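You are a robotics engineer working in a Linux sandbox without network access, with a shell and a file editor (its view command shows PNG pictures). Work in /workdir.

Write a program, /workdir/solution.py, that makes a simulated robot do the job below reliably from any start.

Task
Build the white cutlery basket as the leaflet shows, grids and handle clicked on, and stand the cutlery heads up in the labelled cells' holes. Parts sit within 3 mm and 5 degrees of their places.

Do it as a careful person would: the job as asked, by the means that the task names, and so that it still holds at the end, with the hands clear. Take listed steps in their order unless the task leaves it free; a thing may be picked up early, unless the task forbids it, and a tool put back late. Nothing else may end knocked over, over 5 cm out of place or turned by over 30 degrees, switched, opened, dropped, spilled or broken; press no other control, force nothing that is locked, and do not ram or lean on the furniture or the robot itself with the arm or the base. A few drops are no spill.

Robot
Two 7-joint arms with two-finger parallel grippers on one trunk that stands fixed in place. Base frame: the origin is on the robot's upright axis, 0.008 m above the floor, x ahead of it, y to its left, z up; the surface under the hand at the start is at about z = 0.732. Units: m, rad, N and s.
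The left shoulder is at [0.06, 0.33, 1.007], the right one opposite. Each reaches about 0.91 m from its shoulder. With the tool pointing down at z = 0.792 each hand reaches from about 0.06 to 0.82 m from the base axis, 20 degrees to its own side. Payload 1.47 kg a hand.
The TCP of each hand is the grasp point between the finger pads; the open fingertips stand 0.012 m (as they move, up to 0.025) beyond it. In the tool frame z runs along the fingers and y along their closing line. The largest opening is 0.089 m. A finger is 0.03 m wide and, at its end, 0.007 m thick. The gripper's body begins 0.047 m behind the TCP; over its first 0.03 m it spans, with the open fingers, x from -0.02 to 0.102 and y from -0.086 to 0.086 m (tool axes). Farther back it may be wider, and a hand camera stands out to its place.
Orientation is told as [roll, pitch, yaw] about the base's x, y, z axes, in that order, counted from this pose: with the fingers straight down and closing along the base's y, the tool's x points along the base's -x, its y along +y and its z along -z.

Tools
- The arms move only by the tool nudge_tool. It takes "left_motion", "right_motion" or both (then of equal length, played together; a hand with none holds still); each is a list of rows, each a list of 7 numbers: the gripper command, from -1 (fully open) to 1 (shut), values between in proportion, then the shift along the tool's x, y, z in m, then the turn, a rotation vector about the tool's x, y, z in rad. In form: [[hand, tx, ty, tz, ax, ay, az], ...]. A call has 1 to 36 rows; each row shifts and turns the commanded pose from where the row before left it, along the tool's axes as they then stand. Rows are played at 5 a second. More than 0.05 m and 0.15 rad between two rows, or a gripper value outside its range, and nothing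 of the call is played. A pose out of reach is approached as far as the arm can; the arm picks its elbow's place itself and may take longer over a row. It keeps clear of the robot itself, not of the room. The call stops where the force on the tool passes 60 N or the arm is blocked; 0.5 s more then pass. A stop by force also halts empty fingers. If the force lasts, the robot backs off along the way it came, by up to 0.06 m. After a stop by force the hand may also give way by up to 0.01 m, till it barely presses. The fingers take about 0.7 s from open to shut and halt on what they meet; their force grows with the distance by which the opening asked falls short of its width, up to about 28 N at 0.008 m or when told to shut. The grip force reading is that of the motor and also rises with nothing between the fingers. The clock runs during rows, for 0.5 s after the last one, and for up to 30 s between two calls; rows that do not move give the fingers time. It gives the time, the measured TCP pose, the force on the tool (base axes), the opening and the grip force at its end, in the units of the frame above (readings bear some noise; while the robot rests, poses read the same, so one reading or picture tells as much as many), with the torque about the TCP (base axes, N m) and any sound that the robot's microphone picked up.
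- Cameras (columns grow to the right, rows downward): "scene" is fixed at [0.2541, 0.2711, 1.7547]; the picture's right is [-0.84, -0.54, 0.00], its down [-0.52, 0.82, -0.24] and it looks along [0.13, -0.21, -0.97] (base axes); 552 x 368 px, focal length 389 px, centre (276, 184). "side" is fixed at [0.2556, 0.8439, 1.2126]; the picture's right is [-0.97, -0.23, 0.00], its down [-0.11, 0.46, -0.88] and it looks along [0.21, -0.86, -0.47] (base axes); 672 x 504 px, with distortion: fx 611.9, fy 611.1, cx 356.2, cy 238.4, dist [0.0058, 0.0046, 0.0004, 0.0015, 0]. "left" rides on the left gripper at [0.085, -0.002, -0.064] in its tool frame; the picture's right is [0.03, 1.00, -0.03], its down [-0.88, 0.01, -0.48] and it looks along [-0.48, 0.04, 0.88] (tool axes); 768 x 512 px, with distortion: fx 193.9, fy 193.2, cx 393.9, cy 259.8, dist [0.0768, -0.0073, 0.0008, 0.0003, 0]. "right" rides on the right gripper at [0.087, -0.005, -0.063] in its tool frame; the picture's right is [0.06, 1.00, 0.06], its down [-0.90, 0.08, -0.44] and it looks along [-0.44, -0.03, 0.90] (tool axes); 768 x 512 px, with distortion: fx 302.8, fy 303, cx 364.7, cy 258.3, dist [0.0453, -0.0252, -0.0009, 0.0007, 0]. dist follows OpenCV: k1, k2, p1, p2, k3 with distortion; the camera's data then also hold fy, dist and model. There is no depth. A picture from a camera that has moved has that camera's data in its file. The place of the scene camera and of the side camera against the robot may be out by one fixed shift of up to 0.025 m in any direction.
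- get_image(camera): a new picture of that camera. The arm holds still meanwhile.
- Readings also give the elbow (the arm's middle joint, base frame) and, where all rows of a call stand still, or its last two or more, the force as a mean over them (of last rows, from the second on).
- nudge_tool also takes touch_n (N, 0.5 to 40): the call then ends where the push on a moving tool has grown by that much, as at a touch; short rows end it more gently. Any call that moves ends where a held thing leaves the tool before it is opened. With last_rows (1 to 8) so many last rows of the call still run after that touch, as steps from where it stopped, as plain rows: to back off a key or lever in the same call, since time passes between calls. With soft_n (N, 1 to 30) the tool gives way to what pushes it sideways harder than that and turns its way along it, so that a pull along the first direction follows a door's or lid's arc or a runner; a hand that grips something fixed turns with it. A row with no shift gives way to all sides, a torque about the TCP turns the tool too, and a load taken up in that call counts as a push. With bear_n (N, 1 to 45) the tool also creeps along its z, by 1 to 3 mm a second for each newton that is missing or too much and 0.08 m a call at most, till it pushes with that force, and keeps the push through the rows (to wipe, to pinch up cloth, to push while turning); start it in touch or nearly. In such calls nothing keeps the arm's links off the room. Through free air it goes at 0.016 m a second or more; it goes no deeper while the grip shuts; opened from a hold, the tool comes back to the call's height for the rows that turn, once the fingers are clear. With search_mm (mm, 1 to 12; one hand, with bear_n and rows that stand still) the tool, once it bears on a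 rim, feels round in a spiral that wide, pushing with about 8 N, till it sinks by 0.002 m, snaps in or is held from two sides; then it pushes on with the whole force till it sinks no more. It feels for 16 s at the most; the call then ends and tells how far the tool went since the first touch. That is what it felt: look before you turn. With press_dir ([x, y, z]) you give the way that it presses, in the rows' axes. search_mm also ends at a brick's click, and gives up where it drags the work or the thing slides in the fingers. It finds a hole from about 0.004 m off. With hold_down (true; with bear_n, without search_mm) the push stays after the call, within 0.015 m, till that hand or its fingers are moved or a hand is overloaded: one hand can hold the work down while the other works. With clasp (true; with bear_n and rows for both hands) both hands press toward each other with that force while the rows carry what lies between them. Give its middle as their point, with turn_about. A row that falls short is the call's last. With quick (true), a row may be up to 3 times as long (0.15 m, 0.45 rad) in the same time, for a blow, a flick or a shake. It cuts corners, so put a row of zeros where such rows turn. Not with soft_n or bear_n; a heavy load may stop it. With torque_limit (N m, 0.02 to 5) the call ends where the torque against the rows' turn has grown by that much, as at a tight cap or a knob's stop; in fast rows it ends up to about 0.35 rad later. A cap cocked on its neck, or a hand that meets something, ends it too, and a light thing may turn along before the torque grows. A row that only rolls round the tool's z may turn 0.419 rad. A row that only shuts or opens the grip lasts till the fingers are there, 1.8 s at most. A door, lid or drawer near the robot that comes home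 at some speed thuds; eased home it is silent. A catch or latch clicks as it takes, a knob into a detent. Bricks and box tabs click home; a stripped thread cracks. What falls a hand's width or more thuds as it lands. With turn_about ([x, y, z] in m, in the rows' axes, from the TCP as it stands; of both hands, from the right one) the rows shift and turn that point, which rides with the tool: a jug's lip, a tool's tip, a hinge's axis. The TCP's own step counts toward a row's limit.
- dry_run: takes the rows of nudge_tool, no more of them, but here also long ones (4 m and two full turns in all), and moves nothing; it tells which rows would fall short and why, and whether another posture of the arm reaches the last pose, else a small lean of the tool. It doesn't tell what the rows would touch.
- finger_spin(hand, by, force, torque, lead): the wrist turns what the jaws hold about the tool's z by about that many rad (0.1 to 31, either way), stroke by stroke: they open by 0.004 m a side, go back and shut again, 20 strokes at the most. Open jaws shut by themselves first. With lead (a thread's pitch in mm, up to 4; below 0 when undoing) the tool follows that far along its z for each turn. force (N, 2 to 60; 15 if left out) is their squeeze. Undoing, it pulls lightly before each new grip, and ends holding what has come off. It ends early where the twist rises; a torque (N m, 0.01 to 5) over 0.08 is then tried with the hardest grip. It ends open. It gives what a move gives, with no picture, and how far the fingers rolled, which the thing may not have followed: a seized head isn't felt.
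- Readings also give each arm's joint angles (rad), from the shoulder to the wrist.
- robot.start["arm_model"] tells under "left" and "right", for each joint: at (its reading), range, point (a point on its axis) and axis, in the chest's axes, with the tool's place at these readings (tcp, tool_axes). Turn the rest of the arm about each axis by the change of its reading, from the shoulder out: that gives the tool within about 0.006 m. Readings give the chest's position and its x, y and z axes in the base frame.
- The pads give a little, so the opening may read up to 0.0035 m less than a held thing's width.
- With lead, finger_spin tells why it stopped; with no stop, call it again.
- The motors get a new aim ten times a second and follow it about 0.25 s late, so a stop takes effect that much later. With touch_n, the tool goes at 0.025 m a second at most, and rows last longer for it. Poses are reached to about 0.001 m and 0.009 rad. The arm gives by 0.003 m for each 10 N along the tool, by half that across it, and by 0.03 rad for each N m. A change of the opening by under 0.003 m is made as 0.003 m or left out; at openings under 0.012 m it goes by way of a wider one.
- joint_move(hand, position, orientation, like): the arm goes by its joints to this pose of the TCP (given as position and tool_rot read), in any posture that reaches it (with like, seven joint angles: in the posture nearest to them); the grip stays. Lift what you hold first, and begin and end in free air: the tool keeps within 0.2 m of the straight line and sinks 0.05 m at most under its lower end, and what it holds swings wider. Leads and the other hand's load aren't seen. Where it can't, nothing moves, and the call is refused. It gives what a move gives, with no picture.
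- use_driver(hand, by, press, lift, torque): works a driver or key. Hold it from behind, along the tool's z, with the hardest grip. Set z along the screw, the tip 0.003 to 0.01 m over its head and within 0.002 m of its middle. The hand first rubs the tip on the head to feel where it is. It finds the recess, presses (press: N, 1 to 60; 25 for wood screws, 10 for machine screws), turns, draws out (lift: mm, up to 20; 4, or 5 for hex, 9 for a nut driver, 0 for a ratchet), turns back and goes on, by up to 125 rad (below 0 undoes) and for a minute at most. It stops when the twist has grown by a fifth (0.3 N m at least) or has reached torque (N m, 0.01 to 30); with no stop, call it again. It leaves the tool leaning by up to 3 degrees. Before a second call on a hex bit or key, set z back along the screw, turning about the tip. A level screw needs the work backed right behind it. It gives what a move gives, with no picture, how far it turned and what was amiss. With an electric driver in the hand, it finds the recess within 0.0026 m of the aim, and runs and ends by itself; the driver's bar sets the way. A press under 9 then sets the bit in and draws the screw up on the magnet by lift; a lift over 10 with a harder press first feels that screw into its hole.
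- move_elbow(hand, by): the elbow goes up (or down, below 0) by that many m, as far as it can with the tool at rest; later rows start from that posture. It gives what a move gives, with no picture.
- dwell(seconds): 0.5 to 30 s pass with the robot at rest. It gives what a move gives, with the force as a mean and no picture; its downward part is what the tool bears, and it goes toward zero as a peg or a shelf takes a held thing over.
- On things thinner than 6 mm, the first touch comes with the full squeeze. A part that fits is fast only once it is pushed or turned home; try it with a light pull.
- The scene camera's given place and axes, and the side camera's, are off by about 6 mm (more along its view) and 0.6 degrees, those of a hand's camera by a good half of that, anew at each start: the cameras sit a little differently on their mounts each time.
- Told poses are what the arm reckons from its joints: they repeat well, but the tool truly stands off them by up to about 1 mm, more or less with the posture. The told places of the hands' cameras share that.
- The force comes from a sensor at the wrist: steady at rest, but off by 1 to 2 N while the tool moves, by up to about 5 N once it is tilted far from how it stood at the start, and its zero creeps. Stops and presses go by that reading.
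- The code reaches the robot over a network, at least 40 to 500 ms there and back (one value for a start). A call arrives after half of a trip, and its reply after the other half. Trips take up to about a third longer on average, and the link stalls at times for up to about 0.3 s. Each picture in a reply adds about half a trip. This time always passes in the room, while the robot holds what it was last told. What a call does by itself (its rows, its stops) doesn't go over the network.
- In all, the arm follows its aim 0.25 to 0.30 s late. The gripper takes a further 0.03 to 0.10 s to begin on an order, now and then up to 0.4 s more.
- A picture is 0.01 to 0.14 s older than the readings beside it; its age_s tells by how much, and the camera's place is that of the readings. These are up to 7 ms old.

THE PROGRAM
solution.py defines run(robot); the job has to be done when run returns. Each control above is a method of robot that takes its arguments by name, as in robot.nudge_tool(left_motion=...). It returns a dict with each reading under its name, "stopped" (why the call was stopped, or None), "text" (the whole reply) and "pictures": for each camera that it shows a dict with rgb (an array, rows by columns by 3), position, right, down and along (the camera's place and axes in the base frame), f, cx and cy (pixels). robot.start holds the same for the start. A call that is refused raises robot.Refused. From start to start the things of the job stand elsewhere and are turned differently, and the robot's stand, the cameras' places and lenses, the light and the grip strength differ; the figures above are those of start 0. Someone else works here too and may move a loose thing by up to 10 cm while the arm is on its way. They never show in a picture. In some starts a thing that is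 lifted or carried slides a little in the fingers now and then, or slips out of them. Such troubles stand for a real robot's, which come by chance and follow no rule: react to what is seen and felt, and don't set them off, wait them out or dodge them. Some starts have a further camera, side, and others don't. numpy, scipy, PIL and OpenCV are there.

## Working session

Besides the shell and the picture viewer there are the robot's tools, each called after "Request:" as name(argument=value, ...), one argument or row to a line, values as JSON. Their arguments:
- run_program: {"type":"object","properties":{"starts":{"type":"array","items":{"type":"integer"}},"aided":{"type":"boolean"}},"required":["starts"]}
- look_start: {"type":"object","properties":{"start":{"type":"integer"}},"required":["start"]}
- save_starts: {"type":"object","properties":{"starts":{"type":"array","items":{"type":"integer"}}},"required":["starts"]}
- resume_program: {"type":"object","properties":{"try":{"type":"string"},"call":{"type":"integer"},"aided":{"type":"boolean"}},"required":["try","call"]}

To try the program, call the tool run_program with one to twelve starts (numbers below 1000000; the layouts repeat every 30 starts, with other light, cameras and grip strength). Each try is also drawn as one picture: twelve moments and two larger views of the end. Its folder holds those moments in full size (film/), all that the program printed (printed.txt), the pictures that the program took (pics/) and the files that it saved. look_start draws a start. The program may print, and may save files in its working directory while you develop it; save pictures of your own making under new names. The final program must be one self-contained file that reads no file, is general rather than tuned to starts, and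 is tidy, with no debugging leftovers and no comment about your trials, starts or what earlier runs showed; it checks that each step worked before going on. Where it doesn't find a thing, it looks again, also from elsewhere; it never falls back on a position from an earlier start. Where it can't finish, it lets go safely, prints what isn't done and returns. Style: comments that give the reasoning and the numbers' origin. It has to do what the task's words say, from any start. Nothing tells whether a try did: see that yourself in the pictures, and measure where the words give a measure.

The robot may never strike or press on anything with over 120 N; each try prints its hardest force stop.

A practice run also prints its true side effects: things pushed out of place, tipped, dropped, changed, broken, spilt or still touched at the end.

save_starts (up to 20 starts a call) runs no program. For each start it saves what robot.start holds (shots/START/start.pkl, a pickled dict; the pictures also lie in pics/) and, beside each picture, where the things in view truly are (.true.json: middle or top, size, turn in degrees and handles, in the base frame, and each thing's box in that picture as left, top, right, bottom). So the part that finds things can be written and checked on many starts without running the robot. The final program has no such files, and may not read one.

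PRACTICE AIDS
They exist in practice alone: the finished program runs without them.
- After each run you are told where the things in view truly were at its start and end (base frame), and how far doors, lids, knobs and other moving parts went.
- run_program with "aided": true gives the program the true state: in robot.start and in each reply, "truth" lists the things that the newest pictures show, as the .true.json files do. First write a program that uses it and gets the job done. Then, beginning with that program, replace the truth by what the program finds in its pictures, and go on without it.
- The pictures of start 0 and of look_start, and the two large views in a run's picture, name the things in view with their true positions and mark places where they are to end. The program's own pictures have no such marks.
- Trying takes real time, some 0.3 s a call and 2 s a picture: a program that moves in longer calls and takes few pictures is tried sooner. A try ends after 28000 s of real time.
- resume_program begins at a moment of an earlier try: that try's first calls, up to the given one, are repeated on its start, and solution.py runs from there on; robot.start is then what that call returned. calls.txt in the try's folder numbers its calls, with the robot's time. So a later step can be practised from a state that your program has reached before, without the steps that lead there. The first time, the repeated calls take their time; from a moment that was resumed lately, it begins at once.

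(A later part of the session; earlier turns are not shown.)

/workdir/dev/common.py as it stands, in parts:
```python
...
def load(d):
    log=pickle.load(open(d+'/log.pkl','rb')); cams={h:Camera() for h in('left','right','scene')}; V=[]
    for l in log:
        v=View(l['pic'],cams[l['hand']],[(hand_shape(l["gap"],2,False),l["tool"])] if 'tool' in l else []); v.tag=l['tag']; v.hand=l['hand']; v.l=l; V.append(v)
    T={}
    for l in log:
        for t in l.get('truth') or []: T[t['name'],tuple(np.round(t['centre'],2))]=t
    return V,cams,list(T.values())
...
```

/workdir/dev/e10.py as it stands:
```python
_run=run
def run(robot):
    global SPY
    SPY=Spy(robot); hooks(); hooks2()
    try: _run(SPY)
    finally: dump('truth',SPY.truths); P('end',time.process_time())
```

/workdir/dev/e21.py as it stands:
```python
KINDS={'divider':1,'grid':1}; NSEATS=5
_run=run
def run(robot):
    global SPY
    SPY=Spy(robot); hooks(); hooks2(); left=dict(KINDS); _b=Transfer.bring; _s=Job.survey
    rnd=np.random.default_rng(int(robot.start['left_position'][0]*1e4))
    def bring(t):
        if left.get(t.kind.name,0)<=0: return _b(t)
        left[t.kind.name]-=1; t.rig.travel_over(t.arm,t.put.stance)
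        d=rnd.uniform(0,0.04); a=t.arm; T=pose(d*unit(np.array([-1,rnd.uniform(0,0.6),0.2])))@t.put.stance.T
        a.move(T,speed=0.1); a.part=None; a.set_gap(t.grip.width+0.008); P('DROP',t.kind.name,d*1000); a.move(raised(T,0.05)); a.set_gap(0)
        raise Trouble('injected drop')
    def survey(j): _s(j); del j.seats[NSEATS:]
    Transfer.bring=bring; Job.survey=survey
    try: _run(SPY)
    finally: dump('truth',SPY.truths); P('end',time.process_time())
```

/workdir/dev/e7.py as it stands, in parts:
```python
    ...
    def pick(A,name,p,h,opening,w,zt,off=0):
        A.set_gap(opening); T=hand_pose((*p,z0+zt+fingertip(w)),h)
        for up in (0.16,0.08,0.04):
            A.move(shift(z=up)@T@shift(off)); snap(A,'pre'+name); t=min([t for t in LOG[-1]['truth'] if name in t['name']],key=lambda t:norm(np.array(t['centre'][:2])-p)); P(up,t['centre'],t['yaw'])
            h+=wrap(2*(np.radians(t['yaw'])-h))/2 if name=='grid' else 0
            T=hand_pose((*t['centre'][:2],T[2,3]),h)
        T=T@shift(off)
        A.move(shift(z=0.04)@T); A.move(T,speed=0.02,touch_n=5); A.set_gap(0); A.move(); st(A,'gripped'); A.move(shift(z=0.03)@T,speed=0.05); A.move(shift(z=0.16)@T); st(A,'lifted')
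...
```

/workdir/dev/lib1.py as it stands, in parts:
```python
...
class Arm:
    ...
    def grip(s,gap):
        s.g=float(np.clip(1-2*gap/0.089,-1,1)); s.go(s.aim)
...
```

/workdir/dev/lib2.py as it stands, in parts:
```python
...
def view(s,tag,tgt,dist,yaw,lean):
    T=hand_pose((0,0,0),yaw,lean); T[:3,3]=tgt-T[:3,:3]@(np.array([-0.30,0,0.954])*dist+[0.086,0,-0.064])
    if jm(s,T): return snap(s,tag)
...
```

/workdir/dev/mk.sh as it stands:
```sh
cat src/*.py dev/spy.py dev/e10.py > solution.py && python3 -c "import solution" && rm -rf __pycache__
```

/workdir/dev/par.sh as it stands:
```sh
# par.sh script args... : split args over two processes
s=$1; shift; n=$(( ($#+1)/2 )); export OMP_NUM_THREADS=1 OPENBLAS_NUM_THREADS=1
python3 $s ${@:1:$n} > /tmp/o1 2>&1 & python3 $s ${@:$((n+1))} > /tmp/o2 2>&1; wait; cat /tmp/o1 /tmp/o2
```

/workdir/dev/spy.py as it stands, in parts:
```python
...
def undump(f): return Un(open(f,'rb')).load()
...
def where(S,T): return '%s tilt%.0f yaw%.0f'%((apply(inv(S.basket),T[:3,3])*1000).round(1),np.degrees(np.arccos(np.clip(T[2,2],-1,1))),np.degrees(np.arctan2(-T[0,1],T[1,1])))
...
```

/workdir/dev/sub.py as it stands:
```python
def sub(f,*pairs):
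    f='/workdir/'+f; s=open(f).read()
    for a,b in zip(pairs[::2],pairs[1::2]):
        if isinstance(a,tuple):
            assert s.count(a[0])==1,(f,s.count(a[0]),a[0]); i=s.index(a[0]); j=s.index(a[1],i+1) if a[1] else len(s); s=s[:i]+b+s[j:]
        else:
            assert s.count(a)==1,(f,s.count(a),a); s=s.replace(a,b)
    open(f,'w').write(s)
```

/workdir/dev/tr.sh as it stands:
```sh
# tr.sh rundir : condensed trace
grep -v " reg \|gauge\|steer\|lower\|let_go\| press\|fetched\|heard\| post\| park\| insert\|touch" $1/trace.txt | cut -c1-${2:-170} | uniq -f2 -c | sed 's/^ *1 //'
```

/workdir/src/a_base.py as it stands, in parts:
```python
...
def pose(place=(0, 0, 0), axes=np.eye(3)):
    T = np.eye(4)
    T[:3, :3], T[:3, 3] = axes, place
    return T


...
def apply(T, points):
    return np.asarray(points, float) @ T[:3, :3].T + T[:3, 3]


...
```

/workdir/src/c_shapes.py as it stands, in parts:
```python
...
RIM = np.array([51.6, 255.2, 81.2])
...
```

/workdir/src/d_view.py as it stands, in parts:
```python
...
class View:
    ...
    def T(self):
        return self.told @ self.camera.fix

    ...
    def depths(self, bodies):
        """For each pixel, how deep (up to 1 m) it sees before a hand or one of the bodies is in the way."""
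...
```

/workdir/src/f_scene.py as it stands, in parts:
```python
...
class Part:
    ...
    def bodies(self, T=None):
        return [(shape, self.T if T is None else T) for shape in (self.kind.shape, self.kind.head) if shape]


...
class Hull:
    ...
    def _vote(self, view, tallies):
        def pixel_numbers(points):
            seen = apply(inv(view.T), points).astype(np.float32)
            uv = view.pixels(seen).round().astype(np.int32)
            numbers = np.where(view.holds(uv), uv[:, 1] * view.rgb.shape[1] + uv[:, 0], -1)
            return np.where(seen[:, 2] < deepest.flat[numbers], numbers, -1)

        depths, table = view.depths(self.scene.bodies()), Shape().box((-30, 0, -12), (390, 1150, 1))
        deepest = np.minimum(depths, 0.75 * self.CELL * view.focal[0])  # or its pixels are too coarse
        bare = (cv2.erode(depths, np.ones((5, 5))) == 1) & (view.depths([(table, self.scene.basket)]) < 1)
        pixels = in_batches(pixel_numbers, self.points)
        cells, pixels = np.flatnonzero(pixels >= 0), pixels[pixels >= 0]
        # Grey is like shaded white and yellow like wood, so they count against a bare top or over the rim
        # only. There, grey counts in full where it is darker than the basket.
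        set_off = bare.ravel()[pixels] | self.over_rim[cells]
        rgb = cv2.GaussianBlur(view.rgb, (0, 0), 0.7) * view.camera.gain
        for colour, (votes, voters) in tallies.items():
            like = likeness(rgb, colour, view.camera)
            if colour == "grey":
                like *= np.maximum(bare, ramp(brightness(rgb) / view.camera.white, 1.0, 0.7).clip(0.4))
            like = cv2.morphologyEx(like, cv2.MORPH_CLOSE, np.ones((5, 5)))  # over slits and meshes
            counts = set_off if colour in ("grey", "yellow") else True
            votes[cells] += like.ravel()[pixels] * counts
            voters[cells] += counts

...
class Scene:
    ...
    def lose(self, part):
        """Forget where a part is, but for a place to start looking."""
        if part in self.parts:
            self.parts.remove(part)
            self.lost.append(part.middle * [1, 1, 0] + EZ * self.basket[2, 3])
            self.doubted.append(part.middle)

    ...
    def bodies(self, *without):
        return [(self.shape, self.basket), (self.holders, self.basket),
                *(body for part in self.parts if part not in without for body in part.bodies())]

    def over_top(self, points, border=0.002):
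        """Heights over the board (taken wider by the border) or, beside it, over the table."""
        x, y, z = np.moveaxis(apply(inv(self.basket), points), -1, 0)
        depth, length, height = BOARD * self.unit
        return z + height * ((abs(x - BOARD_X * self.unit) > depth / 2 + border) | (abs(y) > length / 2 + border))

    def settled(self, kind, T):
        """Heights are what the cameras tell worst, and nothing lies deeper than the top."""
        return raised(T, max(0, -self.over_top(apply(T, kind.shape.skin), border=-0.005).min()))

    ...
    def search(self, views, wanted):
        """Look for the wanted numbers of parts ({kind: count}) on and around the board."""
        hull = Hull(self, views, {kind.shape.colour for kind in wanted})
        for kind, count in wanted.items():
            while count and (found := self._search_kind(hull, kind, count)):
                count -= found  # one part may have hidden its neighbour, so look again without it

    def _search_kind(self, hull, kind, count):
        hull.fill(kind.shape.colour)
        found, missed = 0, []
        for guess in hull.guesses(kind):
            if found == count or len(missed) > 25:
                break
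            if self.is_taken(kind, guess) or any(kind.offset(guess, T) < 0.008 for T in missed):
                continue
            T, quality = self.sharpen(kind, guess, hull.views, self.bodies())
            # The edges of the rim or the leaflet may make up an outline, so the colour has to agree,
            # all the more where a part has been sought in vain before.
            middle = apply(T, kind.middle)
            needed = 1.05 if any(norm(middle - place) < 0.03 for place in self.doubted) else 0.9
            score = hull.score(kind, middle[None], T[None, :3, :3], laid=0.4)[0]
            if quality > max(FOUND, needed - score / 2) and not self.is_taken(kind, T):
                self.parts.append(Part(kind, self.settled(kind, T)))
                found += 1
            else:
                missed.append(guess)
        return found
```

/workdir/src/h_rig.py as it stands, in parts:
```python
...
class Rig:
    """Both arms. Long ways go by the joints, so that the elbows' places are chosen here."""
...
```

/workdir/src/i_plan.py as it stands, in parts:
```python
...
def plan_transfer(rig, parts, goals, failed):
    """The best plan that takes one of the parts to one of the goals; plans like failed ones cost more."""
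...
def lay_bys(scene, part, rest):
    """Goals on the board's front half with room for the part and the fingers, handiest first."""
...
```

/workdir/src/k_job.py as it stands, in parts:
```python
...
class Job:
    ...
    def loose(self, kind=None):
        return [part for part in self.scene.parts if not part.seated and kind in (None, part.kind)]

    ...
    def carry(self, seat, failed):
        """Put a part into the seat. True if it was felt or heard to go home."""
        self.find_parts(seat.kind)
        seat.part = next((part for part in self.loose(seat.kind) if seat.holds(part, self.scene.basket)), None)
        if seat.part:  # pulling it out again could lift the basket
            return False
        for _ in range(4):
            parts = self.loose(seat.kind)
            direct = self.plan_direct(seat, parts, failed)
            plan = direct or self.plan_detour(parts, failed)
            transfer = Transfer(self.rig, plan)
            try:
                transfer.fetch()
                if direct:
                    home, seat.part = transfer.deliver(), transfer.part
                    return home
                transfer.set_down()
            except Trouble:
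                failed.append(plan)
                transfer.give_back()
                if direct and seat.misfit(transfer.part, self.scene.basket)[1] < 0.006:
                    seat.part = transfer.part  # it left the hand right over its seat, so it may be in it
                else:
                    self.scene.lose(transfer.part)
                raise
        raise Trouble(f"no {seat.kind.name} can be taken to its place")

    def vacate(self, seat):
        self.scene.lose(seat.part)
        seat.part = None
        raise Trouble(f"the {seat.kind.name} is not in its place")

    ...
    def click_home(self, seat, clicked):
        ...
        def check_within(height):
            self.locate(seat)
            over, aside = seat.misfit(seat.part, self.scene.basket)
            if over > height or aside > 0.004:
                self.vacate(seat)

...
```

Request:
run_program(
  starts=[0,10,13,2,9,7],
  aided=true,
)

```text
start 0: the program ran to its end; ended at 572 s after 330 calls; force stops 0; side effects: none; picture: runs/037_start0/film.png
truly, at the start (base frame, m): grey divider middle [0.427, 0.234, 0.781], turned -92.0 degrees; grey divider middle [0.425, 0.191, 0.781], turned -92.0 degrees; blue fork middle [0.399, -0.142, 0.76], turned -92.0 degrees; blue fork middle [0.395, -0.249, 0.76], turned -92.0 degrees; red spoon middle [0.391, -0.285, 0.76], turned -92.0 degrees; red spoon middle [0.396, -0.178, 0.76], turned -92.0 degrees; yellow teaspoon middle [0.38, -0.213, 0.76], turned -92.0 degrees; yellow teaspoon middle [0.375, -0.32, 0.76], turned -92.0 degrees; teal grid middle [0.298, 0.371, 0.752], turned 136.0 degrees; teal grid middle [0.334, 0.148, 0.752], turned 74.0 degrees; teal grid middle [0.467, 0.33, 0.752], turned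 8.0 degrees; teal handle middle [0.543, 0.259, 0.792], turned 50.0 degrees; white cutlery basket middle [0.463, 0.02, 0.783], turned -92.0 degrees; cutlery basket board middle [0.418, 0.021, 0.748], turned -92.0 degrees; basket leaflet middle [0.744, 0.058, 0.865], turned -105.0 degrees
truly, at the end (base frame, m): grey divider middle [0.458, 0.062, 0.785], turned 88.0 degrees; grey divider middle [0.454, -0.021, 0.785], turned 88.0 degrees; blue fork middle [0.399, -0.142, 0.76], turned -92.0 degrees; blue fork middle [0.395, -0.249, 0.76], turned -92.0 degrees; red spoon middle [0.391, -0.284, 0.76], turned -92.0 degrees; red spoon middle [0.396, -0.178, 0.76], turned -92.0 degrees; yellow teaspoon middle [0.38, -0.213, 0.76], turned -92.0 degrees; yellow teaspoon middle [0.375, -0.319, 0.76], turned -92.0 degrees; teal grid middle [0.456, 0.02, 0.826], turned -93.0 degrees; teal grid middle [0.453, -0.063, 0.826], turned -93.0 degrees; teal grid middle [0.46, 0.103, 0.826], turned 88.0 degrees; teal handle middle [0.543, 0.259, 0.792], turned 50.0 degrees; white cutlery basket middle [0.463, 0.019, 0.783], turned -92.0 degrees; cutlery basket board middle [0.418, 0.022, 0.748], turned -92.0 degrees
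Trying again: injected drop.
Trying again: injected drop.
The basket is built and the cutlery stands in it.

start 10: the program ran to its end; ended at 703 s after 387 calls; force stops 0; side effects: none; picture: runs/037_start10/film.png
truly, at the start (base frame, m): grey divider middle [0.519, 0.19, 0.786], turned -94.0 degrees; grey divider middle [0.516, 0.146, 0.786], turned -94.0 degrees; blue fork middle [0.476, -0.198, 0.764], turned -94.0 degrees; blue fork middle [0.467, -0.309, 0.764], turned -94.0 degrees; red spoon middle [0.462, -0.346, 0.764], turned -94.0 degrees; red spoon middle [0.471, -0.235, 0.764], turned -94.0 degrees; yellow teaspoon middle [0.443, -0.269, 0.764], turned -94.0 degrees; yellow teaspoon middle [0.445, -0.381, 0.764], turned -94.0 degrees; teal grid middle [0.396, 0.272, 0.756], turned -139.0 degrees; teal grid middle [0.417, 0.103, 0.756], turned 124.0 degrees; teal grid middle [0.508, 0.329, 0.756], turned -114.0 degrees; teal handle middle [0.625, 0.213, 0.797], turned 116.0 degrees; white cutlery basket middle [0.548, -0.033, 0.789], turned -94.0 degrees; cutlery basket board middle [0.502, -0.03, 0.752], turned -94.0 degrees
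truly, at the end (base frame, m): grey divider middle [0.538, -0.075, 0.79], turned 86.0 degrees; grey divider middle [0.545, 0.011, 0.79], turned 86.0 degrees; blue fork middle [0.476, -0.198, 0.764], turned -94.0 degrees; blue fork middle [0.468, -0.309, 0.764], turned -94.0 degrees; red spoon middle [0.463, -0.346, 0.764], turned -94.0 degrees; red spoon middle [0.471, -0.235, 0.764], turned -94.0 degrees; yellow teaspoon middle [0.443, -0.269, 0.764], turned -94.0 degrees; yellow teaspoon middle [0.445, -0.381, 0.764], turned -94.0 degrees; teal grid middle [0.535, -0.118, 0.833], turned -95.0 degrees; teal grid middle [0.548, 0.053, 0.833], turned -94.0 degrees; teal grid middle [0.542, -0.032, 0.833], turned -94.0 degrees; teal handle middle [0.626, 0.213, 0.797], turned 116.0 degrees; white cutlery basket middle [0.549, -0.033, 0.789], turned -94.0 degrees; cutlery basket board middle [0.502, -0.03, 0.752], turned -94.0 degrees
Trying again: injected drop.
Trying again: injected drop.
Trying again: the grid is not in its place.
Trying again: the grid met something over its place.
Trying again: the grid left the left hand.
The basket is built and the cutlery stands in it.

start 13: the program ran to its end; ended at 573 s after 319 calls; force stops 0; side effects: none; picture: runs/037_start13/film.png
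truly, at the start (base frame, m): grey divider middle [0.636, 0.145, 0.791], turned -93.0 degrees; grey divider middle [0.634, 0.102, 0.791], turned -93.0 degrees; blue fork middle [0.606, -0.232, 0.77], turned -93.0 degrees; blue fork middle [0.601, -0.339, 0.77], turned -93.0 degrees; red spoon middle [0.598, -0.375, 0.77], turned -93.0 degrees; red spoon middle [0.603, -0.268, 0.77], turned -93.0 degrees; yellow teaspoon middle [0.587, -0.303, 0.77], turned -93.0 degrees; yellow teaspoon middle [0.582, -0.41, 0.77], turned -93.0 degrees; teal grid middle [0.51, 0.146, 0.762], turned 139.0 degrees; teal grid middle [0.651, 0.328, 0.753], turned 167.0 degrees; teal grid middle [0.642, 0.232, 0.762], turned 116.0 degrees; teal handle middle [0.734, 0.206, 0.802], turned 45.0 degrees; white cutlery basket middle [0.671, -0.07, 0.793], turned -93.0 degrees; cutlery basket board middle [0.626, -0.068, 0.758], turned -93.0 degrees
truly, at the end (base frame, m): grey divider middle [0.666, -0.028, 0.795], turned 87.0 degrees; grey divider middle [0.662, -0.112, 0.795], turned 87.0 degrees; blue fork middle [0.606, -0.232, 0.77], turned -93.0 degrees; blue fork middle [0.601, -0.339, 0.77], turned -93.0 degrees; red spoon middle [0.598, -0.375, 0.77], turned -93.0 degrees; red spoon middle [0.603, -0.268, 0.77], turned -93.0 degrees; yellow teaspoon middle [0.587, -0.303, 0.77], turned -93.0 degrees; yellow teaspoon middle [0.582, -0.41, 0.77], turned -93.0 degrees; teal grid middle [0.66, -0.153, 0.836], turned -93.0 degrees; teal grid middle [0.668, 0.013, 0.836], turned 87.0 degrees; teal grid middle [0.664, -0.07, 0.836], turned 87.0 degrees; teal handle middle [0.734, 0.206, 0.802], turned 45.0 degrees; white cutlery basket middle [0.671, -0.07, 0.793], turned -93.0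 degrees; cutlery basket board middle [0.626, -0.068, 0.758], turned -93.0 degrees
Trying again: injected drop.
Trying again: injected drop.
The basket is built and the cutlery stands in it.

start 2: the program ran to its end; ended at 688 s after 337 calls; force stops 0; side effects: none; picture: runs/037_start2/film.png
truly, at the start (base frame, m): grey divider middle [0.395, 0.291, 0.782], turned -89.0 degrees; grey divider middle [0.396, 0.246, 0.782], turned -89.0 degrees; blue fork middle [0.389, -0.11, 0.76], turned -89.0 degrees; blue fork middle [0.391, -0.224, 0.76], turned -89.0 degrees; red spoon middle [0.39, -0.262, 0.76], turned -89.0 degrees; red spoon middle [0.388, -0.148, 0.76], turned -89.0 degrees; yellow teaspoon middle [0.373, -0.186, 0.76], turned -89.0 degrees; yellow teaspoon middle [0.379, -0.296, 0.76], turned -101.0 degrees; teal grid middle [0.32, 0.338, 0.751], turned 147.0 degrees; teal grid middle [0.286, 0.207, 0.751], turned 94.0 degrees; teal grid middle [0.427, 0.367, 0.751], turned -86.0 degrees; teal handle middle [0.508, 0.329, 0.794], turned 112.0 degrees; white cutlery basket middle [0.447, 0.066, 0.785], turned -89.0 degrees; cutlery basket board middle [0.399, 0.065, 0.747], turned -89.0 degrees; basket leaflet middle [0.71, 0.101, 0.863], turned -95.0 degrees
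truly, at the end (base frame, m): grey divider middle [0.441, 0.021, 0.786], turned -89.0 degrees; grey divider middle [0.439, 0.109, 0.786], turned 91.0 degrees; blue fork middle [0.389, -0.11, 0.76], turned -89.0 degrees; blue fork middle [0.391, -0.224, 0.76], turned -89.0 degrees; red spoon middle [0.39, -0.262, 0.76], turned -89.0 degrees; red spoon middle [0.388, -0.148, 0.76], turned -89.0 degrees; yellow teaspoon middle [0.373, -0.187, 0.76], turned -89.0 degrees; yellow teaspoon middle [0.379, -0.297, 0.76], turned -101.0 degrees; teal grid middle [0.438, 0.154, 0.83], turned 91.0 degrees; teal grid middle [0.44, 0.065, 0.83], turned 91.0 degrees; teal grid middle [0.442, -0.023, 0.83], turned -89.0 degrees; teal handle middle [0.508, 0.329, 0.794], turned 112.0 degrees; white cutlery basket middle [0.448, 0.065, 0.785], turned -89.0 degrees
Trying again: injected drop.
Trying again: injected drop.
The basket is built and the cutlery stands in it.

start 9: the program ran to its end; ended at 458 s after 252 calls; force stops 0; side effects: none; picture: runs/037_start9/film.png
truly, at the start (base frame, m): grey divider middle [0.648, 0.264, 0.794], turned -64.0 degrees; grey divider middle [0.663, 0.242, 0.794], turned -79.0 degrees; blue fork middle [0.718, -0.106, 0.772], turned -79.0 degrees; blue fork middle [0.74, -0.217, 0.772], turned -79.0 degrees; red spoon middle [0.745, -0.254, 0.772], turned -79.0 degrees; red spoon middle [0.724, -0.144, 0.772], turned -79.0 degrees; yellow teaspoon middle [0.716, -0.184, 0.772], turned -79.0 degrees; yellow teaspoon middle [0.73, -0.296, 0.772], turned -79.0 degrees; teal grid middle [0.509, 0.426, 0.762], turned 167.0 degrees; teal grid middle [0.557, 0.081, 0.763], turned 107.0 degrees; teal grid middle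 [0.662, 0.437, 0.763], turned 152.0 degrees; teal handle middle [0.74, 0.378, 0.805], turned -120.0 degrees
truly, at the end (base frame, m): grey divider middle [0.729, 0.116, 0.798], turned -79.0 degrees; grey divider middle [0.9, 0.069, 0.744], turned 37.0 degrees; blue fork middle [0.718, -0.106, 0.772], turned -79.0 degrees; blue fork middle [0.74, -0.217, 0.772], turned -79.0 degrees; red spoon middle [0.745, -0.254, 0.772], turned -79.0 degrees; red spoon middle [0.724, -0.144, 0.772], turned -79.0 degrees; yellow teaspoon middle [0.716, -0.184, 0.772], turned -79.0 degrees; yellow teaspoon middle [0.73, -0.296, 0.772], turned -79.0 degrees; teal grid middle [0.509, 0.426, 0.762], turned 167.0 degrees; teal grid middle [0.557, 0.081, 0.763], turned 107.0 degrees; teal grid middle [0.662, 0.437, 0.763], turned 152.0 degrees; teal handle middle [0.74, 0.378, 0.805], turned -120.0 degrees
Trying again: injected drop.
Trying again: there is no way to take the divider.
Trying again: there is no way to take the divider.
Trying again: there is no way to take the divider.
Trying again: there is no way to take the divider.
Trying again: there is no way to take the divider.
Trying again: there is no way to take the divider.
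Trying again: there is no way to take the divider.
Not done: there is no way to take the divider; not fitted: divider, grid, grid, grid.

start 7: the program ran to its end; ended at 478 s after 247 calls; force stops 0; side effects: none; picture: runs/037_start7/film.png
truly, at the start (base frame, m): grey divider middle [0.529, 0.217, 0.794], turned -98.0 degrees; grey divider middle [0.523, 0.189, 0.794], turned -94.0 degrees; blue fork middle [0.485, -0.139, 0.773], turned -94.0 degrees; blue fork middle [0.477, -0.244, 0.773], turned -94.0 degrees; red spoon middle [0.473, -0.279, 0.773], turned -94.0 degrees; red spoon middle [0.481, -0.174, 0.773], turned -94.0 degrees; yellow teaspoon middle [0.464, -0.208, 0.773], turned -94.0 degrees; yellow teaspoon middle [0.468, -0.314, 0.773], turned -96.0 degrees; teal grid middle [0.422, 0.407, 0.762], turned 103.0 degrees; teal grid middle [0.413, 0.253, 0.765], turned 106.0 degrees; teal grid middle [0.552, 0.316, 0.765], turned 66.0 degrees; teal handle middle [0.622, 0.27, 0.805], turned -134.0 degrees; white cutlery basket middle [0.554, 0.018, 0.796], turned -94.0 degrees; cutlery basket board middle [0.51, 0.022, 0.762], turned -94.0 degrees
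truly, at the end (base frame, m): grey divider middle [0.55, 0.059, 0.798], turned -94.0 degrees; grey divider middle [0.69, -0.022, 0.748], turned -147.0 degrees; blue fork middle [0.485, -0.139, 0.773], turned -94.0 degrees; blue fork middle [0.477, -0.244, 0.773], turned -94.0 degrees; red spoon middle [0.473, -0.279, 0.773], turned -94.0 degrees; red spoon middle [0.481, -0.174, 0.773], turned -94.0 degrees; yellow teaspoon middle [0.464, -0.208, 0.773], turned -94.0 degrees; yellow teaspoon middle [0.468, -0.314, 0.773], turned -96.0 degrees; teal grid middle [0.422, 0.407, 0.762], turned 103.0 degrees; teal grid middle [0.413, 0.253, 0.765], turned 106.0 degrees; teal grid middle [0.552, 0.316, 0.765], turned 66.0 degrees; teal handle middle [0.622, 0.27, 0.805], turned -134.0 degrees; white cutlery basket middle [0.554, 0.018, 0.796], turned -94.0 degrees; cutlery basket board middle [0.51, 0.022, 0.762], turned -94.0 degrees
Trying again: injected drop.
Trying again: there is no way to take the divider.
Trying again: there is no way to take the divider.
Trying again: there is no way to take the divider.
Trying again: there is no way to take the divider.
Trying again: there is no way to take the divider.
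Trying again: there is no way to take the divider.
Trying again: there is no way to take the divider.
Not done: there is no way to take the divider; not fitted: divider, grid, grid, grid.
```

```bash
cd /workdir && cat src/h_rig.py
```

```text
# ----------------------------------------------------------------------------------------------
# Moving both arms among the things
# ----------------------------------------------------------------------------------------------

TRAVEL_HEIGHT = 0.115  # over the board: above any loose part, wherever it may have been put
SIGHT_LEAN = 0.305     # the cameras' freest line of sight is this far from the fingers' direction

Stance = collections.namedtuple("Stance", "T joints cost")


def cheapest(options, complete):
    """The best of (cost, option) pairs. complete(option) is slow and gives None or (more cost, result)."""
    best_cost, best, in_vain = np.inf, None, 0
    for cost, option in sorted(options, key=lambda pair: pair[0]):
        if cost >= best_cost - 0.3 - 0.03 * in_vain:  # the longer the search, the more it has to promise
            break
        found, in_vain = complete(option), in_vain + 1
        if found and cost + found[0] < best_cost:
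            best_cost, best, in_vain = cost + found[0], found[1], 0
    return best


def is_cramped(T):
    """Joint moves are refused that bring the wrist, 0.3 m behind the TCP, near the mast or a shoulder."""
    return apply(T, -0.3 * EZ)[0] < 0.21


class Space:
    """Clearance from the room, from (shape, pose) pairs and from arms given as (arm, joints)."""

    def __init__(self, scene, bodies, arms=()):
        self.scene = scene
        self.points = np.vstack([np.full((1, 3), 9.0)] + [apply(T, shape.skin) for shape, T in bodies])
        self.radii = np.zeros(len(self.points))
        for arm, joints in arms:
            _, balls, radii = arm.linkage.forward(joints)
            self.points, self.radii = np.vstack([self.points, balls[0]]), np.append(self.radii, radii)

    def room(self, points):
        """Distance from the top, the wall beyond the table's right end and the leaflet behind the board."""
        if not self.scene:
            return points[..., 1] + 0.49
        x, y, z = np.moveaxis(apply(inv(self.scene.basket), points), -1, 0)
        leaflet = np.maximum(0.8 * (0.16 + 0.72 * z - x), np.maximum(abs(y) - 0.3, z - 0.27))
        return np.minimum(self.scene.over_top(points), np.minimum(y + 0.63, leaflet))

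    def gap(self, bodies):
        gaps = []
        for shape, T in bodies:
            points = apply(inv(T), self.points)
            near = np.all((points > shape.skin.min(0) - 0.1) & (points < shape.skin.max(0) + 0.1), axis=1)
            gaps += [np.min(shape.distance(points[near]) - self.radii[near], initial=0.1),
                     self.room(apply(T, shape.skin)).min()]
        return min(gaps)

    def link_gap(self, arm, joints):
        _, (balls,), radii = arm.linkage.forward(joints)
        return min((norm(balls[:, None] - self.points) - self.radii - radii[:, None]).min(),
                   (self.room(balls) - radii).min())

    def stance(self, arm, T, near=None):
        """The best free posture that reaches T, or the one that follows on from `near`; else None."""
        linkage = arm.linkage
        q = linkage.inverse(T)
        if not len(q):
            return None
        _, balls, radii = linkage.forward(q)
        room = (self.room(balls) - radii).min(1)
        slack = np.minimum(q - linkage.low, linkage.high - q).min(1)
        # Best is an untwisted arm with its elbow up and bent, off the wall and off its joint limits.
        cost = (0.5 * abs(q[:, 2]) + 5 * (q[:, 5] < 0) + 2 * ramp(balls[:, 0, 2] - linkage.shoulder[2], 0.1, -0.05)
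                + 2 * ramp(room, 0.05, 0) + 2 * ramp(slack, 0.35, 0.1) + 2 * ramp(q[:, 3], 1.15, 0.6)
                + 2 * (abs(q[:, 0]) > 2))
        order = cost + 0.15 * norm(q - arm.joints) if near is None else norm(q - near) + 0.3 * cost
        for i in np.argsort(order + 99 * (room < 0.005))[:40:8]:
            if self.link_gap(arm, q[i]) > 0.005 and (near is None or abs(q[i] - near).max() < 0.9):
                return Stance(T, q[i], cost[i])
        return None


class Rig:
    """Both arms. Long ways go by the joints, so that the elbows' places are chosen here."""

    def __init__(self, robot):
        self.left, self.right = self.arms = Arm(robot, "left"), Arm(robot, "right")
        self.scene = None

    def other(self, arm):
        return self.right if arm is self.left else self.left

    def space(self, arm):
        other = self.other(arm)
        things = self.scene.bodies(arm.part) if self.scene else []
        return Space(self.scene, things + other.bodies(), [(other, other.joints)])

    def height(self, arm, T):
        """How high the lowest point of the hand and its load would be over the board."""
        lowest = min(apply(place, shape.skin)[:, 2].min() for shape, place in arm.bodies(T))
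        return lowest - self.scene.basket[2, 3] if self.scene else np.inf

    def picture(self, arm):
        picture = arm.robot.get_image(camera=arm.name)["pictures"][arm.name]
        return View(picture, arm.camera, arm.tool, [(hand_shape(a.gap, 2.0, a is not arm), a.tool) for a in self.arms])

    def _ways_out(self, arm, stance, space):
        """Stances in free air that a straight line joins to this one, with their distances."""
        T, ways = stance.T, []
        up = EZ * max(0.0, TRAVEL_HEIGHT - self.height(arm, T))
        home, tight = unit((arm.linkage.shoulder - T[:3, 3]) * [1, 1, 0]), space.gap(arm.bodies(T))
        steps = [0 * EZ] + [d * way for d in (0.04, 0.09, 0.16) for way in (-T[:3, 2], EZ, unit(EZ + home), home)]
        for step in np.unique(np.round(steps, 2), axis=0):
            out = pose(up + step) @ T
            shares = np.linspace(1, 0, int(norm(up + step) / 0.015) + 1, endpoint=False)
            if all(space.gap(arm.bodies(between(T, out, s))) > min(tight - MM, 0.003 + 0.01 * s) for s in shares):
                way = space.stance(arm, out, stance.joints)
                if way:
                    ways.append(way._replace(cost=norm(step) + 0.02 * way.cost + is_cramped(out)))
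        return ways

    def _swing_is_free(self, arm, start, end, space):
        q = np.linspace(start, end, int(abs(end - start).max() / 0.07) + 3)
        return all(self.height(arm, T) > TRAVEL_HEIGHT - 0.008 and space.gap(arm.bodies(T)) > 0.01
                   and space.link_gap(arm, joints) > 0 for T, joints in zip(arm.linkage.forward(q)[0][1:], q[1:]))

    def _over_basket(self, arm, start, end):
        """How far a swing carries the load over the basket or behind it."""
        if not arm.part:
            return 0.0
        tools = arm.linkage.forward(np.linspace(start.joints, end.joints, 20))[0]
        places = (inv(self.scene.basket) @ tools @ arm.held @ pose(arm.part.kind.middle))[:, :2, 3]
        return norm(np.diff(places, axis=0)) @ ((places[1:, 0] > -0.06) & (abs(places[1:, 1]) < 0.16))

    def _routes(self, arm, stance, refused):
        """Stances with free swings between them: direct ones, and as a last resort with a turning point.

        Loads go along the basket's front where they can: no finger could fetch a part out of a cell.
        """
        space, linkage, random = self.space(arm), arm.linkage, np.random.default_rng(0)
        ends = [end for end in self._ways_out(arm, stance, space) if all(apart(end.T, T)[0] > MM for T in refused)]
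        pairs = sorted(itertools.product(self._ways_out(arm, Stance(arm.aim, arm.joints, 0), space), ends),
                       key=lambda pair: pair[0].cost + pair[1].cost + 2 * self._over_basket(arm, *pair))
        yield from (pair for pair in pairs if self._swing_is_free(arm, pair[0].joints, pair[1].joints, space))
        if not any(map(self.is_parked, self.arms)):
            return
        for (start, end), spread in zip(itertools.cycle(pairs), np.linspace(0.2, 0.8, 600)):
            via = np.clip(random.normal((start.joints + end.joints) / 2, spread), linkage.low + 0.3, linkage.high - 0.3)
            if all(self._swing_is_free(arm, via, joints, space) for joints in (start.joints, end.joints)):
                yield start, Stance(linkage.forward(via)[0][0], via, 0), end

    def travel_over(self, arm, stance, has_right_of_way=True):
        """Swing to free air next to the stance, from where a straight line leads to it."""
        refused = []
        while len(refused) < 4 and (route := next(self._routes(arm, stance, refused), None)):
            start, *stops = route
            if apart(arm.aim, start.T)[0] > MM and not arm.move(start.T):
                raise Trouble(f"the {arm.name} hand was stopped on its way up")
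            if all(arm.swing(stop.T, stop.joints) for stop in stops):
                return
            refused.append(stops[-1].T)
        if not has_right_of_way or self.is_parked(self.other(arm)):
            raise Trouble(f"no free way for the {arm.name} hand")
        self.park(self.other(arm))
        self.travel_over(arm, stance)

    def make_room(self, arm, stance, T, gap):
        """Park the other arm if it is near this hand's way from the stance to T."""
        other = self.other(arm)
        space = Space(None, other.bodies(), [(other, other.joints)])
        hands = [(hand_shape(gap), between(stance.T, T, share)) for share in (0, 0.5, 1)]
        if min(space.gap(hands), space.link_gap(arm, stance.joints)) < 0.02 and not self.is_parked(other):
            self.park(other)

    def travel(self, arm, stance, has_right_of_way=True):
        self.travel_over(arm, stance, has_right_of_way)
        if apart(arm.aim, stance.T)[0] > MM and not arm.move(stance.T, speed=0.1):
            raise Trouble(f"the {arm.name} hand was stopped on its way in")

    @staticmethod
    def park_pose(arm):
        return hand_pose(arm.linkage.shoulder * [1, 0.9, 1] + [0.33, 0.05, 0.08], 0, SIGHT_LEAN)

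    def is_parked(self, arm):
        return arm.parking or apart(arm.tool, self.park_pose(arm))[0] < 0.01

    def park(self, arm):
        stance = self.space(arm).stance(arm, self.park_pose(arm))
        if not stance:
            raise Trouble(f"no room to park the {arm.name} hand")
        arm.parking = True
        try:
            self.travel(arm, stance)
        finally:
            arm.parking = False

    def vantage(self, arm, points, azimuth, tilt, distance, space, blinds):
        """A stance from which the camera sees the points past the blinds, about as asked.

        The line of sight is tilted from straight down toward the azimuth, which is in the basket's axes.
        """
        def complete(option):
            aside, steeper, farther, heading = option
            swing = rot((tilt + steeper) * rot(EZ * (yaw + azimuth + aside)) @ -EY)
            eye = points.mean(0) + swing @ EZ * distance * farther
            axes = swing @ hand_pose(eye, heading, SIGHT_LEAN)[:3, :3]
            T = pose(eye - axes @ arm.mount[:3, 3], axes)
            if is_cramped(T) or self.height(arm, T) < TRAVEL_HEIGHT or space.gap(arm.bodies(T)) < 0.025:
                return None
            stance = space.stance(arm, T)
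            hidden = np.any([s.hides(apply(inv(B), points), apply(inv(B), eye)) for s, B in blinds], axis=0)
            return stance and (0.3 * stance.cost + 3 * np.mean(hidden), stance)

        yaw = rotvec(self.scene.basket)[2]
        options = itertools.product((0, 0.25, -0.25, 0.5, -0.5, 0.9, -0.9), (0, 0.2, -0.2, 0.4, -0.4, 0.7),
                                    (1, 1.2, 1.5), (0, 0.7, -0.7, 1.5, -1.5))
        return cheapest((((abs(a) + abs(s) + 2 * (f - 1) + 0.3 * abs(h)), (a, s, f, h)) for a, s, f, h in options), complete)

    def face(self, arm, points, sight):
        """Turn the camera on the points from about this (azimuth, tilt, distance); False if it can't be."""
        stance = self.vantage(arm, points, *sight, self.space(arm), self.other(arm).bodies())
        with contextlib.suppress(Trouble):
            if stance:
                self.travel(arm, stance)
                return True
        return False

    def look(self, arm, points, sights):
        return [self.picture(arm) for sight in sights if self.face(arm, points, sight)]
```

```bash
cd /workdir && PYTHONPATH=dev python3 - <<'E'
from sub import sub
sub('src/h_rig.py',
"""        self.scene = scene
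        self.points = np.vstack([np.full""","""        self.scene, self.back = scene, scene and scene.free_depth()
        self.points = np.vstack([np.full""",
"0.8 * (0.16 + 0.72 * z - x)","0.8 * (self.back + 0.72 * z - x)")
sub('src/f_scene.py',
"""    def settled(self""","""    def free_depth(self):
        \"\"\"The leaflet leans back from 0.16 m or more behind the basket, and from behind any part that lies there.\"\"\"
        return max([0.14] + [apply(inv(self.basket) @ part.T, part.kind.shape.skin)[:, 0].max()
                             for part in self.parts if self.over_top(part.middle) < 0.03]) + 0.02

    def settled(self""","laid=0.4","laid=0.5")
E
cat > dev/t61.py <<'E'
# plan a transfer for what a saved search finds
exec(open('dev/c2.py').read())
import pickle
for f in sys.argv[1:]:
    d,n=f.split(':'); S,V,w=undump('runs/%s/st/%03d_search.pkl'%(d,int(n))); S.search(V,w); p=S.parts[-1]
    class R: start=pickle.load(open('shots/0/start.pkl','rb'))
    rig=Rig(R); rig.scene=S; print(f,where(S,p.T@pose(p.kind.middle)),S.free_depth())
    for rest in p.kind.rests:
        t0=time.time(); pl=plan_transfer(rig,[p],lay_bys(S,p,rest),[]); print(pl and (pl.arm.name,pl.grip.cost,pl.pick.opening),time.time()-t0)
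E
ls runs/037_start[79]/st/*search*; python3 dev/t61.py 037_start7:$(ls runs/037_start7/st/ | grep search | tail -1 | cut -c1-3) 037_start9:$(ls runs/037_start9/st/ | grep search | tail -1 | cut -c1-3); bash dev/tr.sh runs/037_start10 150 | grep -A45 "DROP grid" | cut -c1-150
```

```text
runs/037_start7/st/065_search.pkl
runs/037_start7/st/099_search.pkl
runs/037_start7/st/143_search.pkl
runs/037_start7/st/155_search.pkl
runs/037_start7/st/167_search.pkl
runs/037_start7/st/179_search.pkl
runs/037_start7/st/191_search.pkl
runs/037_start7/st/203_search.pkl
runs/037_start7/st/215_search.pkl
runs/037_start7/st/227_search.pkl
runs/037_start7/st/239_search.pkl
runs/037_start9/st/063_search.pkl
runs/037_start9/st/099_search.pkl
runs/037_start9/st/136_search.pkl
runs/037_start9/st/148_search.pkl
runs/037_start9/st/160_search.pkl
runs/037_start9/st/173_search.pkl
runs/037_start9/st/185_search.pkl
runs/037_start9/st/197_search.pkl
runs/037_start9/st/215_search.pkl
runs/037_start9/st/227_search.pkl
runs/037_start9/st/239_search.pkl
runs/037_start9/st/248_search.pkl
037_start7:239 [145.3 -29.4  -8.5] tilt90 yaw-74 0.2011072403668892
('right', np.float64(3.4188790204786392), np.float64(0.10252947387268531)) 0.6276528835296631
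None 2.4082863330841064
None 2.7035675048828125
037_start9:248 [158.7 -36.4  -8.8] tilt90 yaw-68 0.21691576704038396
None 0.2739295959472656
None 0.27052903175354004
None 0.26215529441833496
134 257s DROP grid 1.01
136 261s TROUBLE injected drop teal 93:86; teal 93:157/96:177/95:202;
139 262s locate grid [-1.2  1.2  5.4] [-0.4  0.2  0.1] 96:171/89:209 ('true', 0, 1) cpu 0.2
139 262s TROUBLE the grid is not in its place teal 96:171/89:209; teal 96:171/89:209;
151 278s search 4 {'grid': 1} -> 11 cpu 5.67
151 278s PLAN grid left cost 0.0 at [-168.4  292.5    0.2] tilt1 yaw131 open 80.58 to [ 0.  86.1 76.5] tilt0 yaw-5 h 0.0 cpu 0.12
170 318s TROUBLE the grid met something over its place teal 83:169/72:126;
177 325s TROUBLE the grid met something over its place teal 85:168/71:125;
184 333s TROUBLE the grid met something over its place teal 83:168/70:125;
      4 191 346s REFUSED joint_move right  [-0.55 -0.92  0.6   3.04  1.54  1.27 -2.48] [ 0.34 -0.18  0.91]
223 408s search 4 {'grid': 2} -> 11 cpu 10.59
223 408s PLAN grid left cost 0.31 at [-61.7 358.1   0.3] tilt1 yaw156 open 80.58 to [ 0.  86.1 76.5] tilt0 yaw175 h 0.0 cpu 0.17
236 445s !! nudge_tool {'stopped': 'stopped in row 4 (left hand): the held thing left the tool; the commanded pose is now the measured one'}
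236 445s TROUBLE the grid left the left hand teal 90:68; teal 88:135/82:155/88:180;
      4 246 460s REFUSED joint_move left  [-0.72 -1.13  0.9   3.01  1.37  0.78 -0.9 ] [0.39 0.34 0.91]
256 472s search 4 {'grid': 2} -> 12 cpu 7.18
256 472s PLAN grid left cost 0.31 at [-1.1 86.7 81.5] tilt0 yaw-4 open 80.58 to [ 0.  86.1 76.5] tilt0 yaw175 h 0.0 cpu 0.21
297 552s locate grid [ 0.3  0.  -0.7] [-0.1  0.3 -0. ] 91:150/93:144 ('true', 0, 0) cpu 0.24
297 552s PLAN grid left cost 0.0 at [-60.5 357.7  -0.2] tilt0 yaw-24 open 80.58 to [ 0.  -0.  76.5] tilt0 yaw-4 h 0.0 cpu 0.13
333 619s locate grid [-0.  -0.2 -0.2] [-0.2  0.   0. ] 92:150/80:151 ('true', 0, 0) cpu 0.23
333 619s PLAN grid right cost 0.0 at [-127.9   -0.4    0.8] tilt1 yaw175 open 80.58 to [  0.  -86.1  76.5] tilt0 yaw-4 h 0.0 cpu 0.12
371 694s locate grid [-0.1 -0.3 -0.1] [ 0.   0.3 -0.1] 91:73/90:155 ('true', 0, 0) cpu 0.34
375 703s end 77.68
```

```bash
cd /workdir && Q=0 V=5 bash dev/par.sh dev/t58.py 037_start10:151 037_start10:256; for s in 0 13 2; do bash dev/tr.sh runs/037_start$s 130 | grep -E -A3 "DROP" | grep -v "injected\|^--"| cut -c1-130; done
```

```text
037_start10/st/151 0/1 tries 26 8s
    [-57.4 349.7  32. ] tilt0 yaw157 -> [-59.2 358.3  24.5] tilt6 yaw158 0.20 0.57
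    [-155.6  282.5   32.9] tilt1 yaw126 -> [-169.2  294.     9.9] tilt0 yaw131 0.87 0.21
    [-61.8 347.1  29.3] tilt148 yaw-154 -> [-63.6 347.   28.6] tilt148 yaw-151 0.22 0.95
    [-157.   283.1   31. ] tilt137 yaw131 -> [-177.1  302.3   -1.7] tilt135 yaw130 0.54 -0.00
    [-157.3  282.8   33. ] tilt5 yaw132 -> [-169.3  294.1    9.6] tilt0 yaw131 0.87 0.21
037_start10/st/256 2/2 gri q0.88 m1.03 e0.9 gri q0.88 m0.78 e1.1 tries 25 9s
    [-59.8 361.9  15.6] tilt4 yaw-19 -> [-61.1 358.4  10.8] tilt0 yaw-24 0.88 1.03
    [-130.1   26.6   32.3] tilt3 yaw-18 -> [-127.1   -1.7   10.3] tilt0 yaw-5 0.88 0.24
    [-125.5   16.9   32.8] tilt5 yaw-7 -> [-127.    -1.6   10.3] tilt0 yaw-5 0.86 0.24
    [-123.5   34.6   34. ] tilt4 yaw172 -> [-127.1   -1.6   10.3] tilt0 yaw175 0.89 0.21
    [-125.2   25.8   33. ] tilt4 yaw-8 -> [-127.    -1.7   10.3] tilt0 yaw-5 0.89 0.24
79 139s DROP divider 7.25
      4 91 154s REFUSED joint_move left  [-0.13 -0.91  0.95  2.93  1.39  0.58 -1.9 ] [0.35 0.13 0.91]
101 165s search 4 {'divider': 1} -> 12 cpu 2.33
170 289s DROP grid 29.38
185 309s search 4 {'grid': 1} -> 12 cpu 2.01
185 309s PLAN grid left cost 0.31 at [ -0.9 309.6   0.9] tilt1 yaw-81 open 78.71 to [-0.  83.  73.8] tilt0 yaw-2 h 0.0 cpu 0.79
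77 142s DROP divider 16.54
95 168s search 4 {'divider': 1} -> 12 cpu 2.15
95 168s PLAN divider left cost 0.21 at [-37.7 211.4   0.1] tilt2 yaw-3 open 31.95 to [ 0.  41.7  3.6] tilt0 yaw177 h 0.0 cpu 0.16
208 392s DROP grid 15.85
223 412s search 4 {'grid': 1} -> 12 cpu 4.94
223 412s PLAN grid left cost 0.0 at [-14.5  88.1  79.7] tilt1 yaw176 open 78.9 to [ 0.  83.3 74.1] tilt0 yaw178 h 0.0 cpu 0.26
77 171s DROP divider 24.85
93 198s search 4 {'divider': 1} -> 12 cpu 3.13
93 198s PLAN divider left cost 0.21 at [-22.8  54.4  82.6] tilt58 yaw-179 open 32.19 to [-0.  44.3  3.9] tilt0 yaw-179 h 0.0 cpu 0
162 347s DROP grid 18.02
      4 174 368s REFUSED joint_move left  [-0.92 -1.32  0.92  2.81  1.31  1.47 -2.24] [0.37 0.23 0.92]
184 385s search 4 {'grid': 1} -> 12 cpu 6.67
```

```bash
cd /workdir && PYTHONPATH=dev python3 - <<'E'
from sub import sub
sub('src/f_scene.py',
"""            like = cv2.morphologyEx(like, cv2.MORPH_CLOSE, np.ones((5, 5)))  # over slits and meshes
""","""            like = cv2.morphologyEx(like, cv2.MORPH_CLOSE, np.ones((5, 5)))  # over slits and meshes
            alike = [body for body in self.scene.bodies() if body[0].colour == colour]
            like[view.depths(alike) < 1] *= 0.6  # a known part of this colour would look the same
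""",
"""    def free_depth(self):""","""    def is_on_basket(self, part):
        x, y, z = apply(inv(self.basket), part.middle) / self.unit
        return abs(x) < RIM[0] and abs(y) < RIM[1] / 2 and z > 0.8 * RIM[2]

    def free_depth(self):""")
sub('src/k_job.py',
"""            parts = self.loose(seat.kind)
""","""            # One that has fallen onto the basket goes first, for it may be in the way of the others.
            parts = list(filter(self.scene.is_on_basket, self.loose(seat.kind))) or self.loose(seat.kind)
""",
"""    def vacate(self, seat):
        self.scene.lose(seat.part)
""","""    def vacate(self, seat, seen=False):
        if not seen:
            self.scene.lose(seat.part)
""",
"""            if over > height or aside > 0.004:
                self.vacate(seat)""","""            if over > height or aside > 0.004:
                self.vacate(seat, seen=True)""")
E
Q=0 V=3 bash dev/par.sh dev/t58.py 037_start10:151 037_start10:256; bash dev/par.sh dev/t58.py $(ls runs/02[349]*/st/[1-4]*_search.pkl runs/037_start{0,13,2}/st/*search.pkl | grep -v "start21/st/[23]\|024_start13/st/4") | cut -c1-100
```

```text
037_start10/st/151 1/1 gri q0.95 m0.78 e0.9 tries 11 4s
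    [-0.3 67.7 18.8] tilt9 yaw-1 -> [-1.9 66.6 13.8] tilt13 yaw-3 0.30 0.68
    [-10.8  84.8  33.4] tilt98 yaw-38 -> [-10.6  87.8  36.8] tilt97 yaw-35 0.21 0.77
    [ 7.  93.2 29.9] tilt93 yaw143 -> [ 6.  95.8 30.9] tilt95 yaw142 0.22 0.88
037_start10/st/256 2/2 gri q0.88 m1.03 e0.9 gri q0.89 m0.78 e1.0 tries 3 3s
    [-59.2 362.5  15. ] tilt4 yaw-18 -> [-61.1 358.4  10.8] tilt0 yaw-24 0.88 1.03
    [ -4.4 123.5 106.1] tilt43 yaw-166 -> [ -4.6 124.1 103.8] tilt44 yaw-166 0.30 0.87
    [ 1.7 84.1 92. ] tilt18 yaw-1 -> [-1.  87.  93.5] tilt0 yaw-4 0.89 0.78
023_start12/st/415 1/1 spo q0.91 m0.89 e1.5 tries 1 2s
023_start12/st/439 2/2 spo q0.89 m0.78 e1.3 tea q0.85 m0.70 e0.5 tries 2 3s
024_start13/st/174 1/1 gri q0.93 m1.01 e0.8 tries 1 2s
024_start13/st/327 1/1 han q0.94 m1.06 e1.3 tries 1 2s
024_start21/st/148 1/1 gri q0.83 m1.03 e0.7 tries 1 2s
024_start25/st/206 0/1 tries 26 3s
024_start25/st/253 1/1 han q0.65 m0.92 e1.3 tries 1 3s
024_start25/st/265 1/1 han q0.89 m0.48 e3.8 tries 2 2s
024_start25/st/281 1/1 han q0.71 m1.04 e0.6 tries 1 3s
024_start25/st/295 1/1 han q0.65 m0.92 e1.1 tries 1 3s
024_start25/st/307 1/1 han q0.85 m0.44 e4.1 tries 2 2s
024_start25/st/321 1/1 han q0.63 m1.02 e1.2 tries 1 2s
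024_start25/st/333 1/1 han q0.86 m0.53 e1.8 tries 7 3s
029_start1/st/142 1/1 div q0.91 m0.61 e1.0 tries 1 3s
029_start1/st/156 1/1 div q0.91 m0.61 e1.0 tries 1 2s
029_start1/st/170 1/1 div q0.92 m0.70 e0.9 tries 1 3s
029_start1/st/184 0/1 tries 26 10s
029_start1/st/198 1/1 div q0.88 m0.68 e1.1 tries 3 3s
029_start1/st/212 1/1 div q0.94 m0.68 e1.1 tries 2 2s
029_start1/st/226 1/1 div q0.91 m0.61 e1.0 tries 6 5s
029_start13/st/488 1/1 han q0.96 m0.77 e0.7 tries 1 2s
029_start2/st/117 1/1 div q0.93 m0.70 e0.8 tries 3 5s
029_start2/st/132 1/1 div q0.92 m0.61 e1.0 tries 2 3s
029_start21/st/145 1/1 gri q0.88 m0.96 e0.6 tries 1 2s
029_start25/st/254 1/1 han q0.73 m1.02 e1.8 tries 1 2s
037_start0/st/060 12/12 gri q0.68 m0.92 e3.7 tries 12 17s
037_start0/st/101 1/1 div q0.90 m0.78 e1.7 tries 2 3s
037_start0/st/185 1/1 gri q0.91 m0.97 e1.1 tries 1 3s
037_start13/st/060 12/12 tries 12 16s
037_start13/st/095 1/1 div q0.96 m0.81 e0.8 tries 1 3s
037_start13/st/223 1/1 gri q0.92 m0.77 e0.3 tries 2 3s
037_start2/st/060 12/12 tries 12 16s
037_start2/st/093 1/1 div q0.88 m0.63 e0.9 tries 1 2s
037_start2/st/184 1/1 gri q0.90 m0.63 e0.4 tries 2 3s
```

```bash
cd /workdir && mkdir -p old/src8 && cp src/*.py old/src8/ && bash dev/mk.sh
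```

```text
(no output)
```

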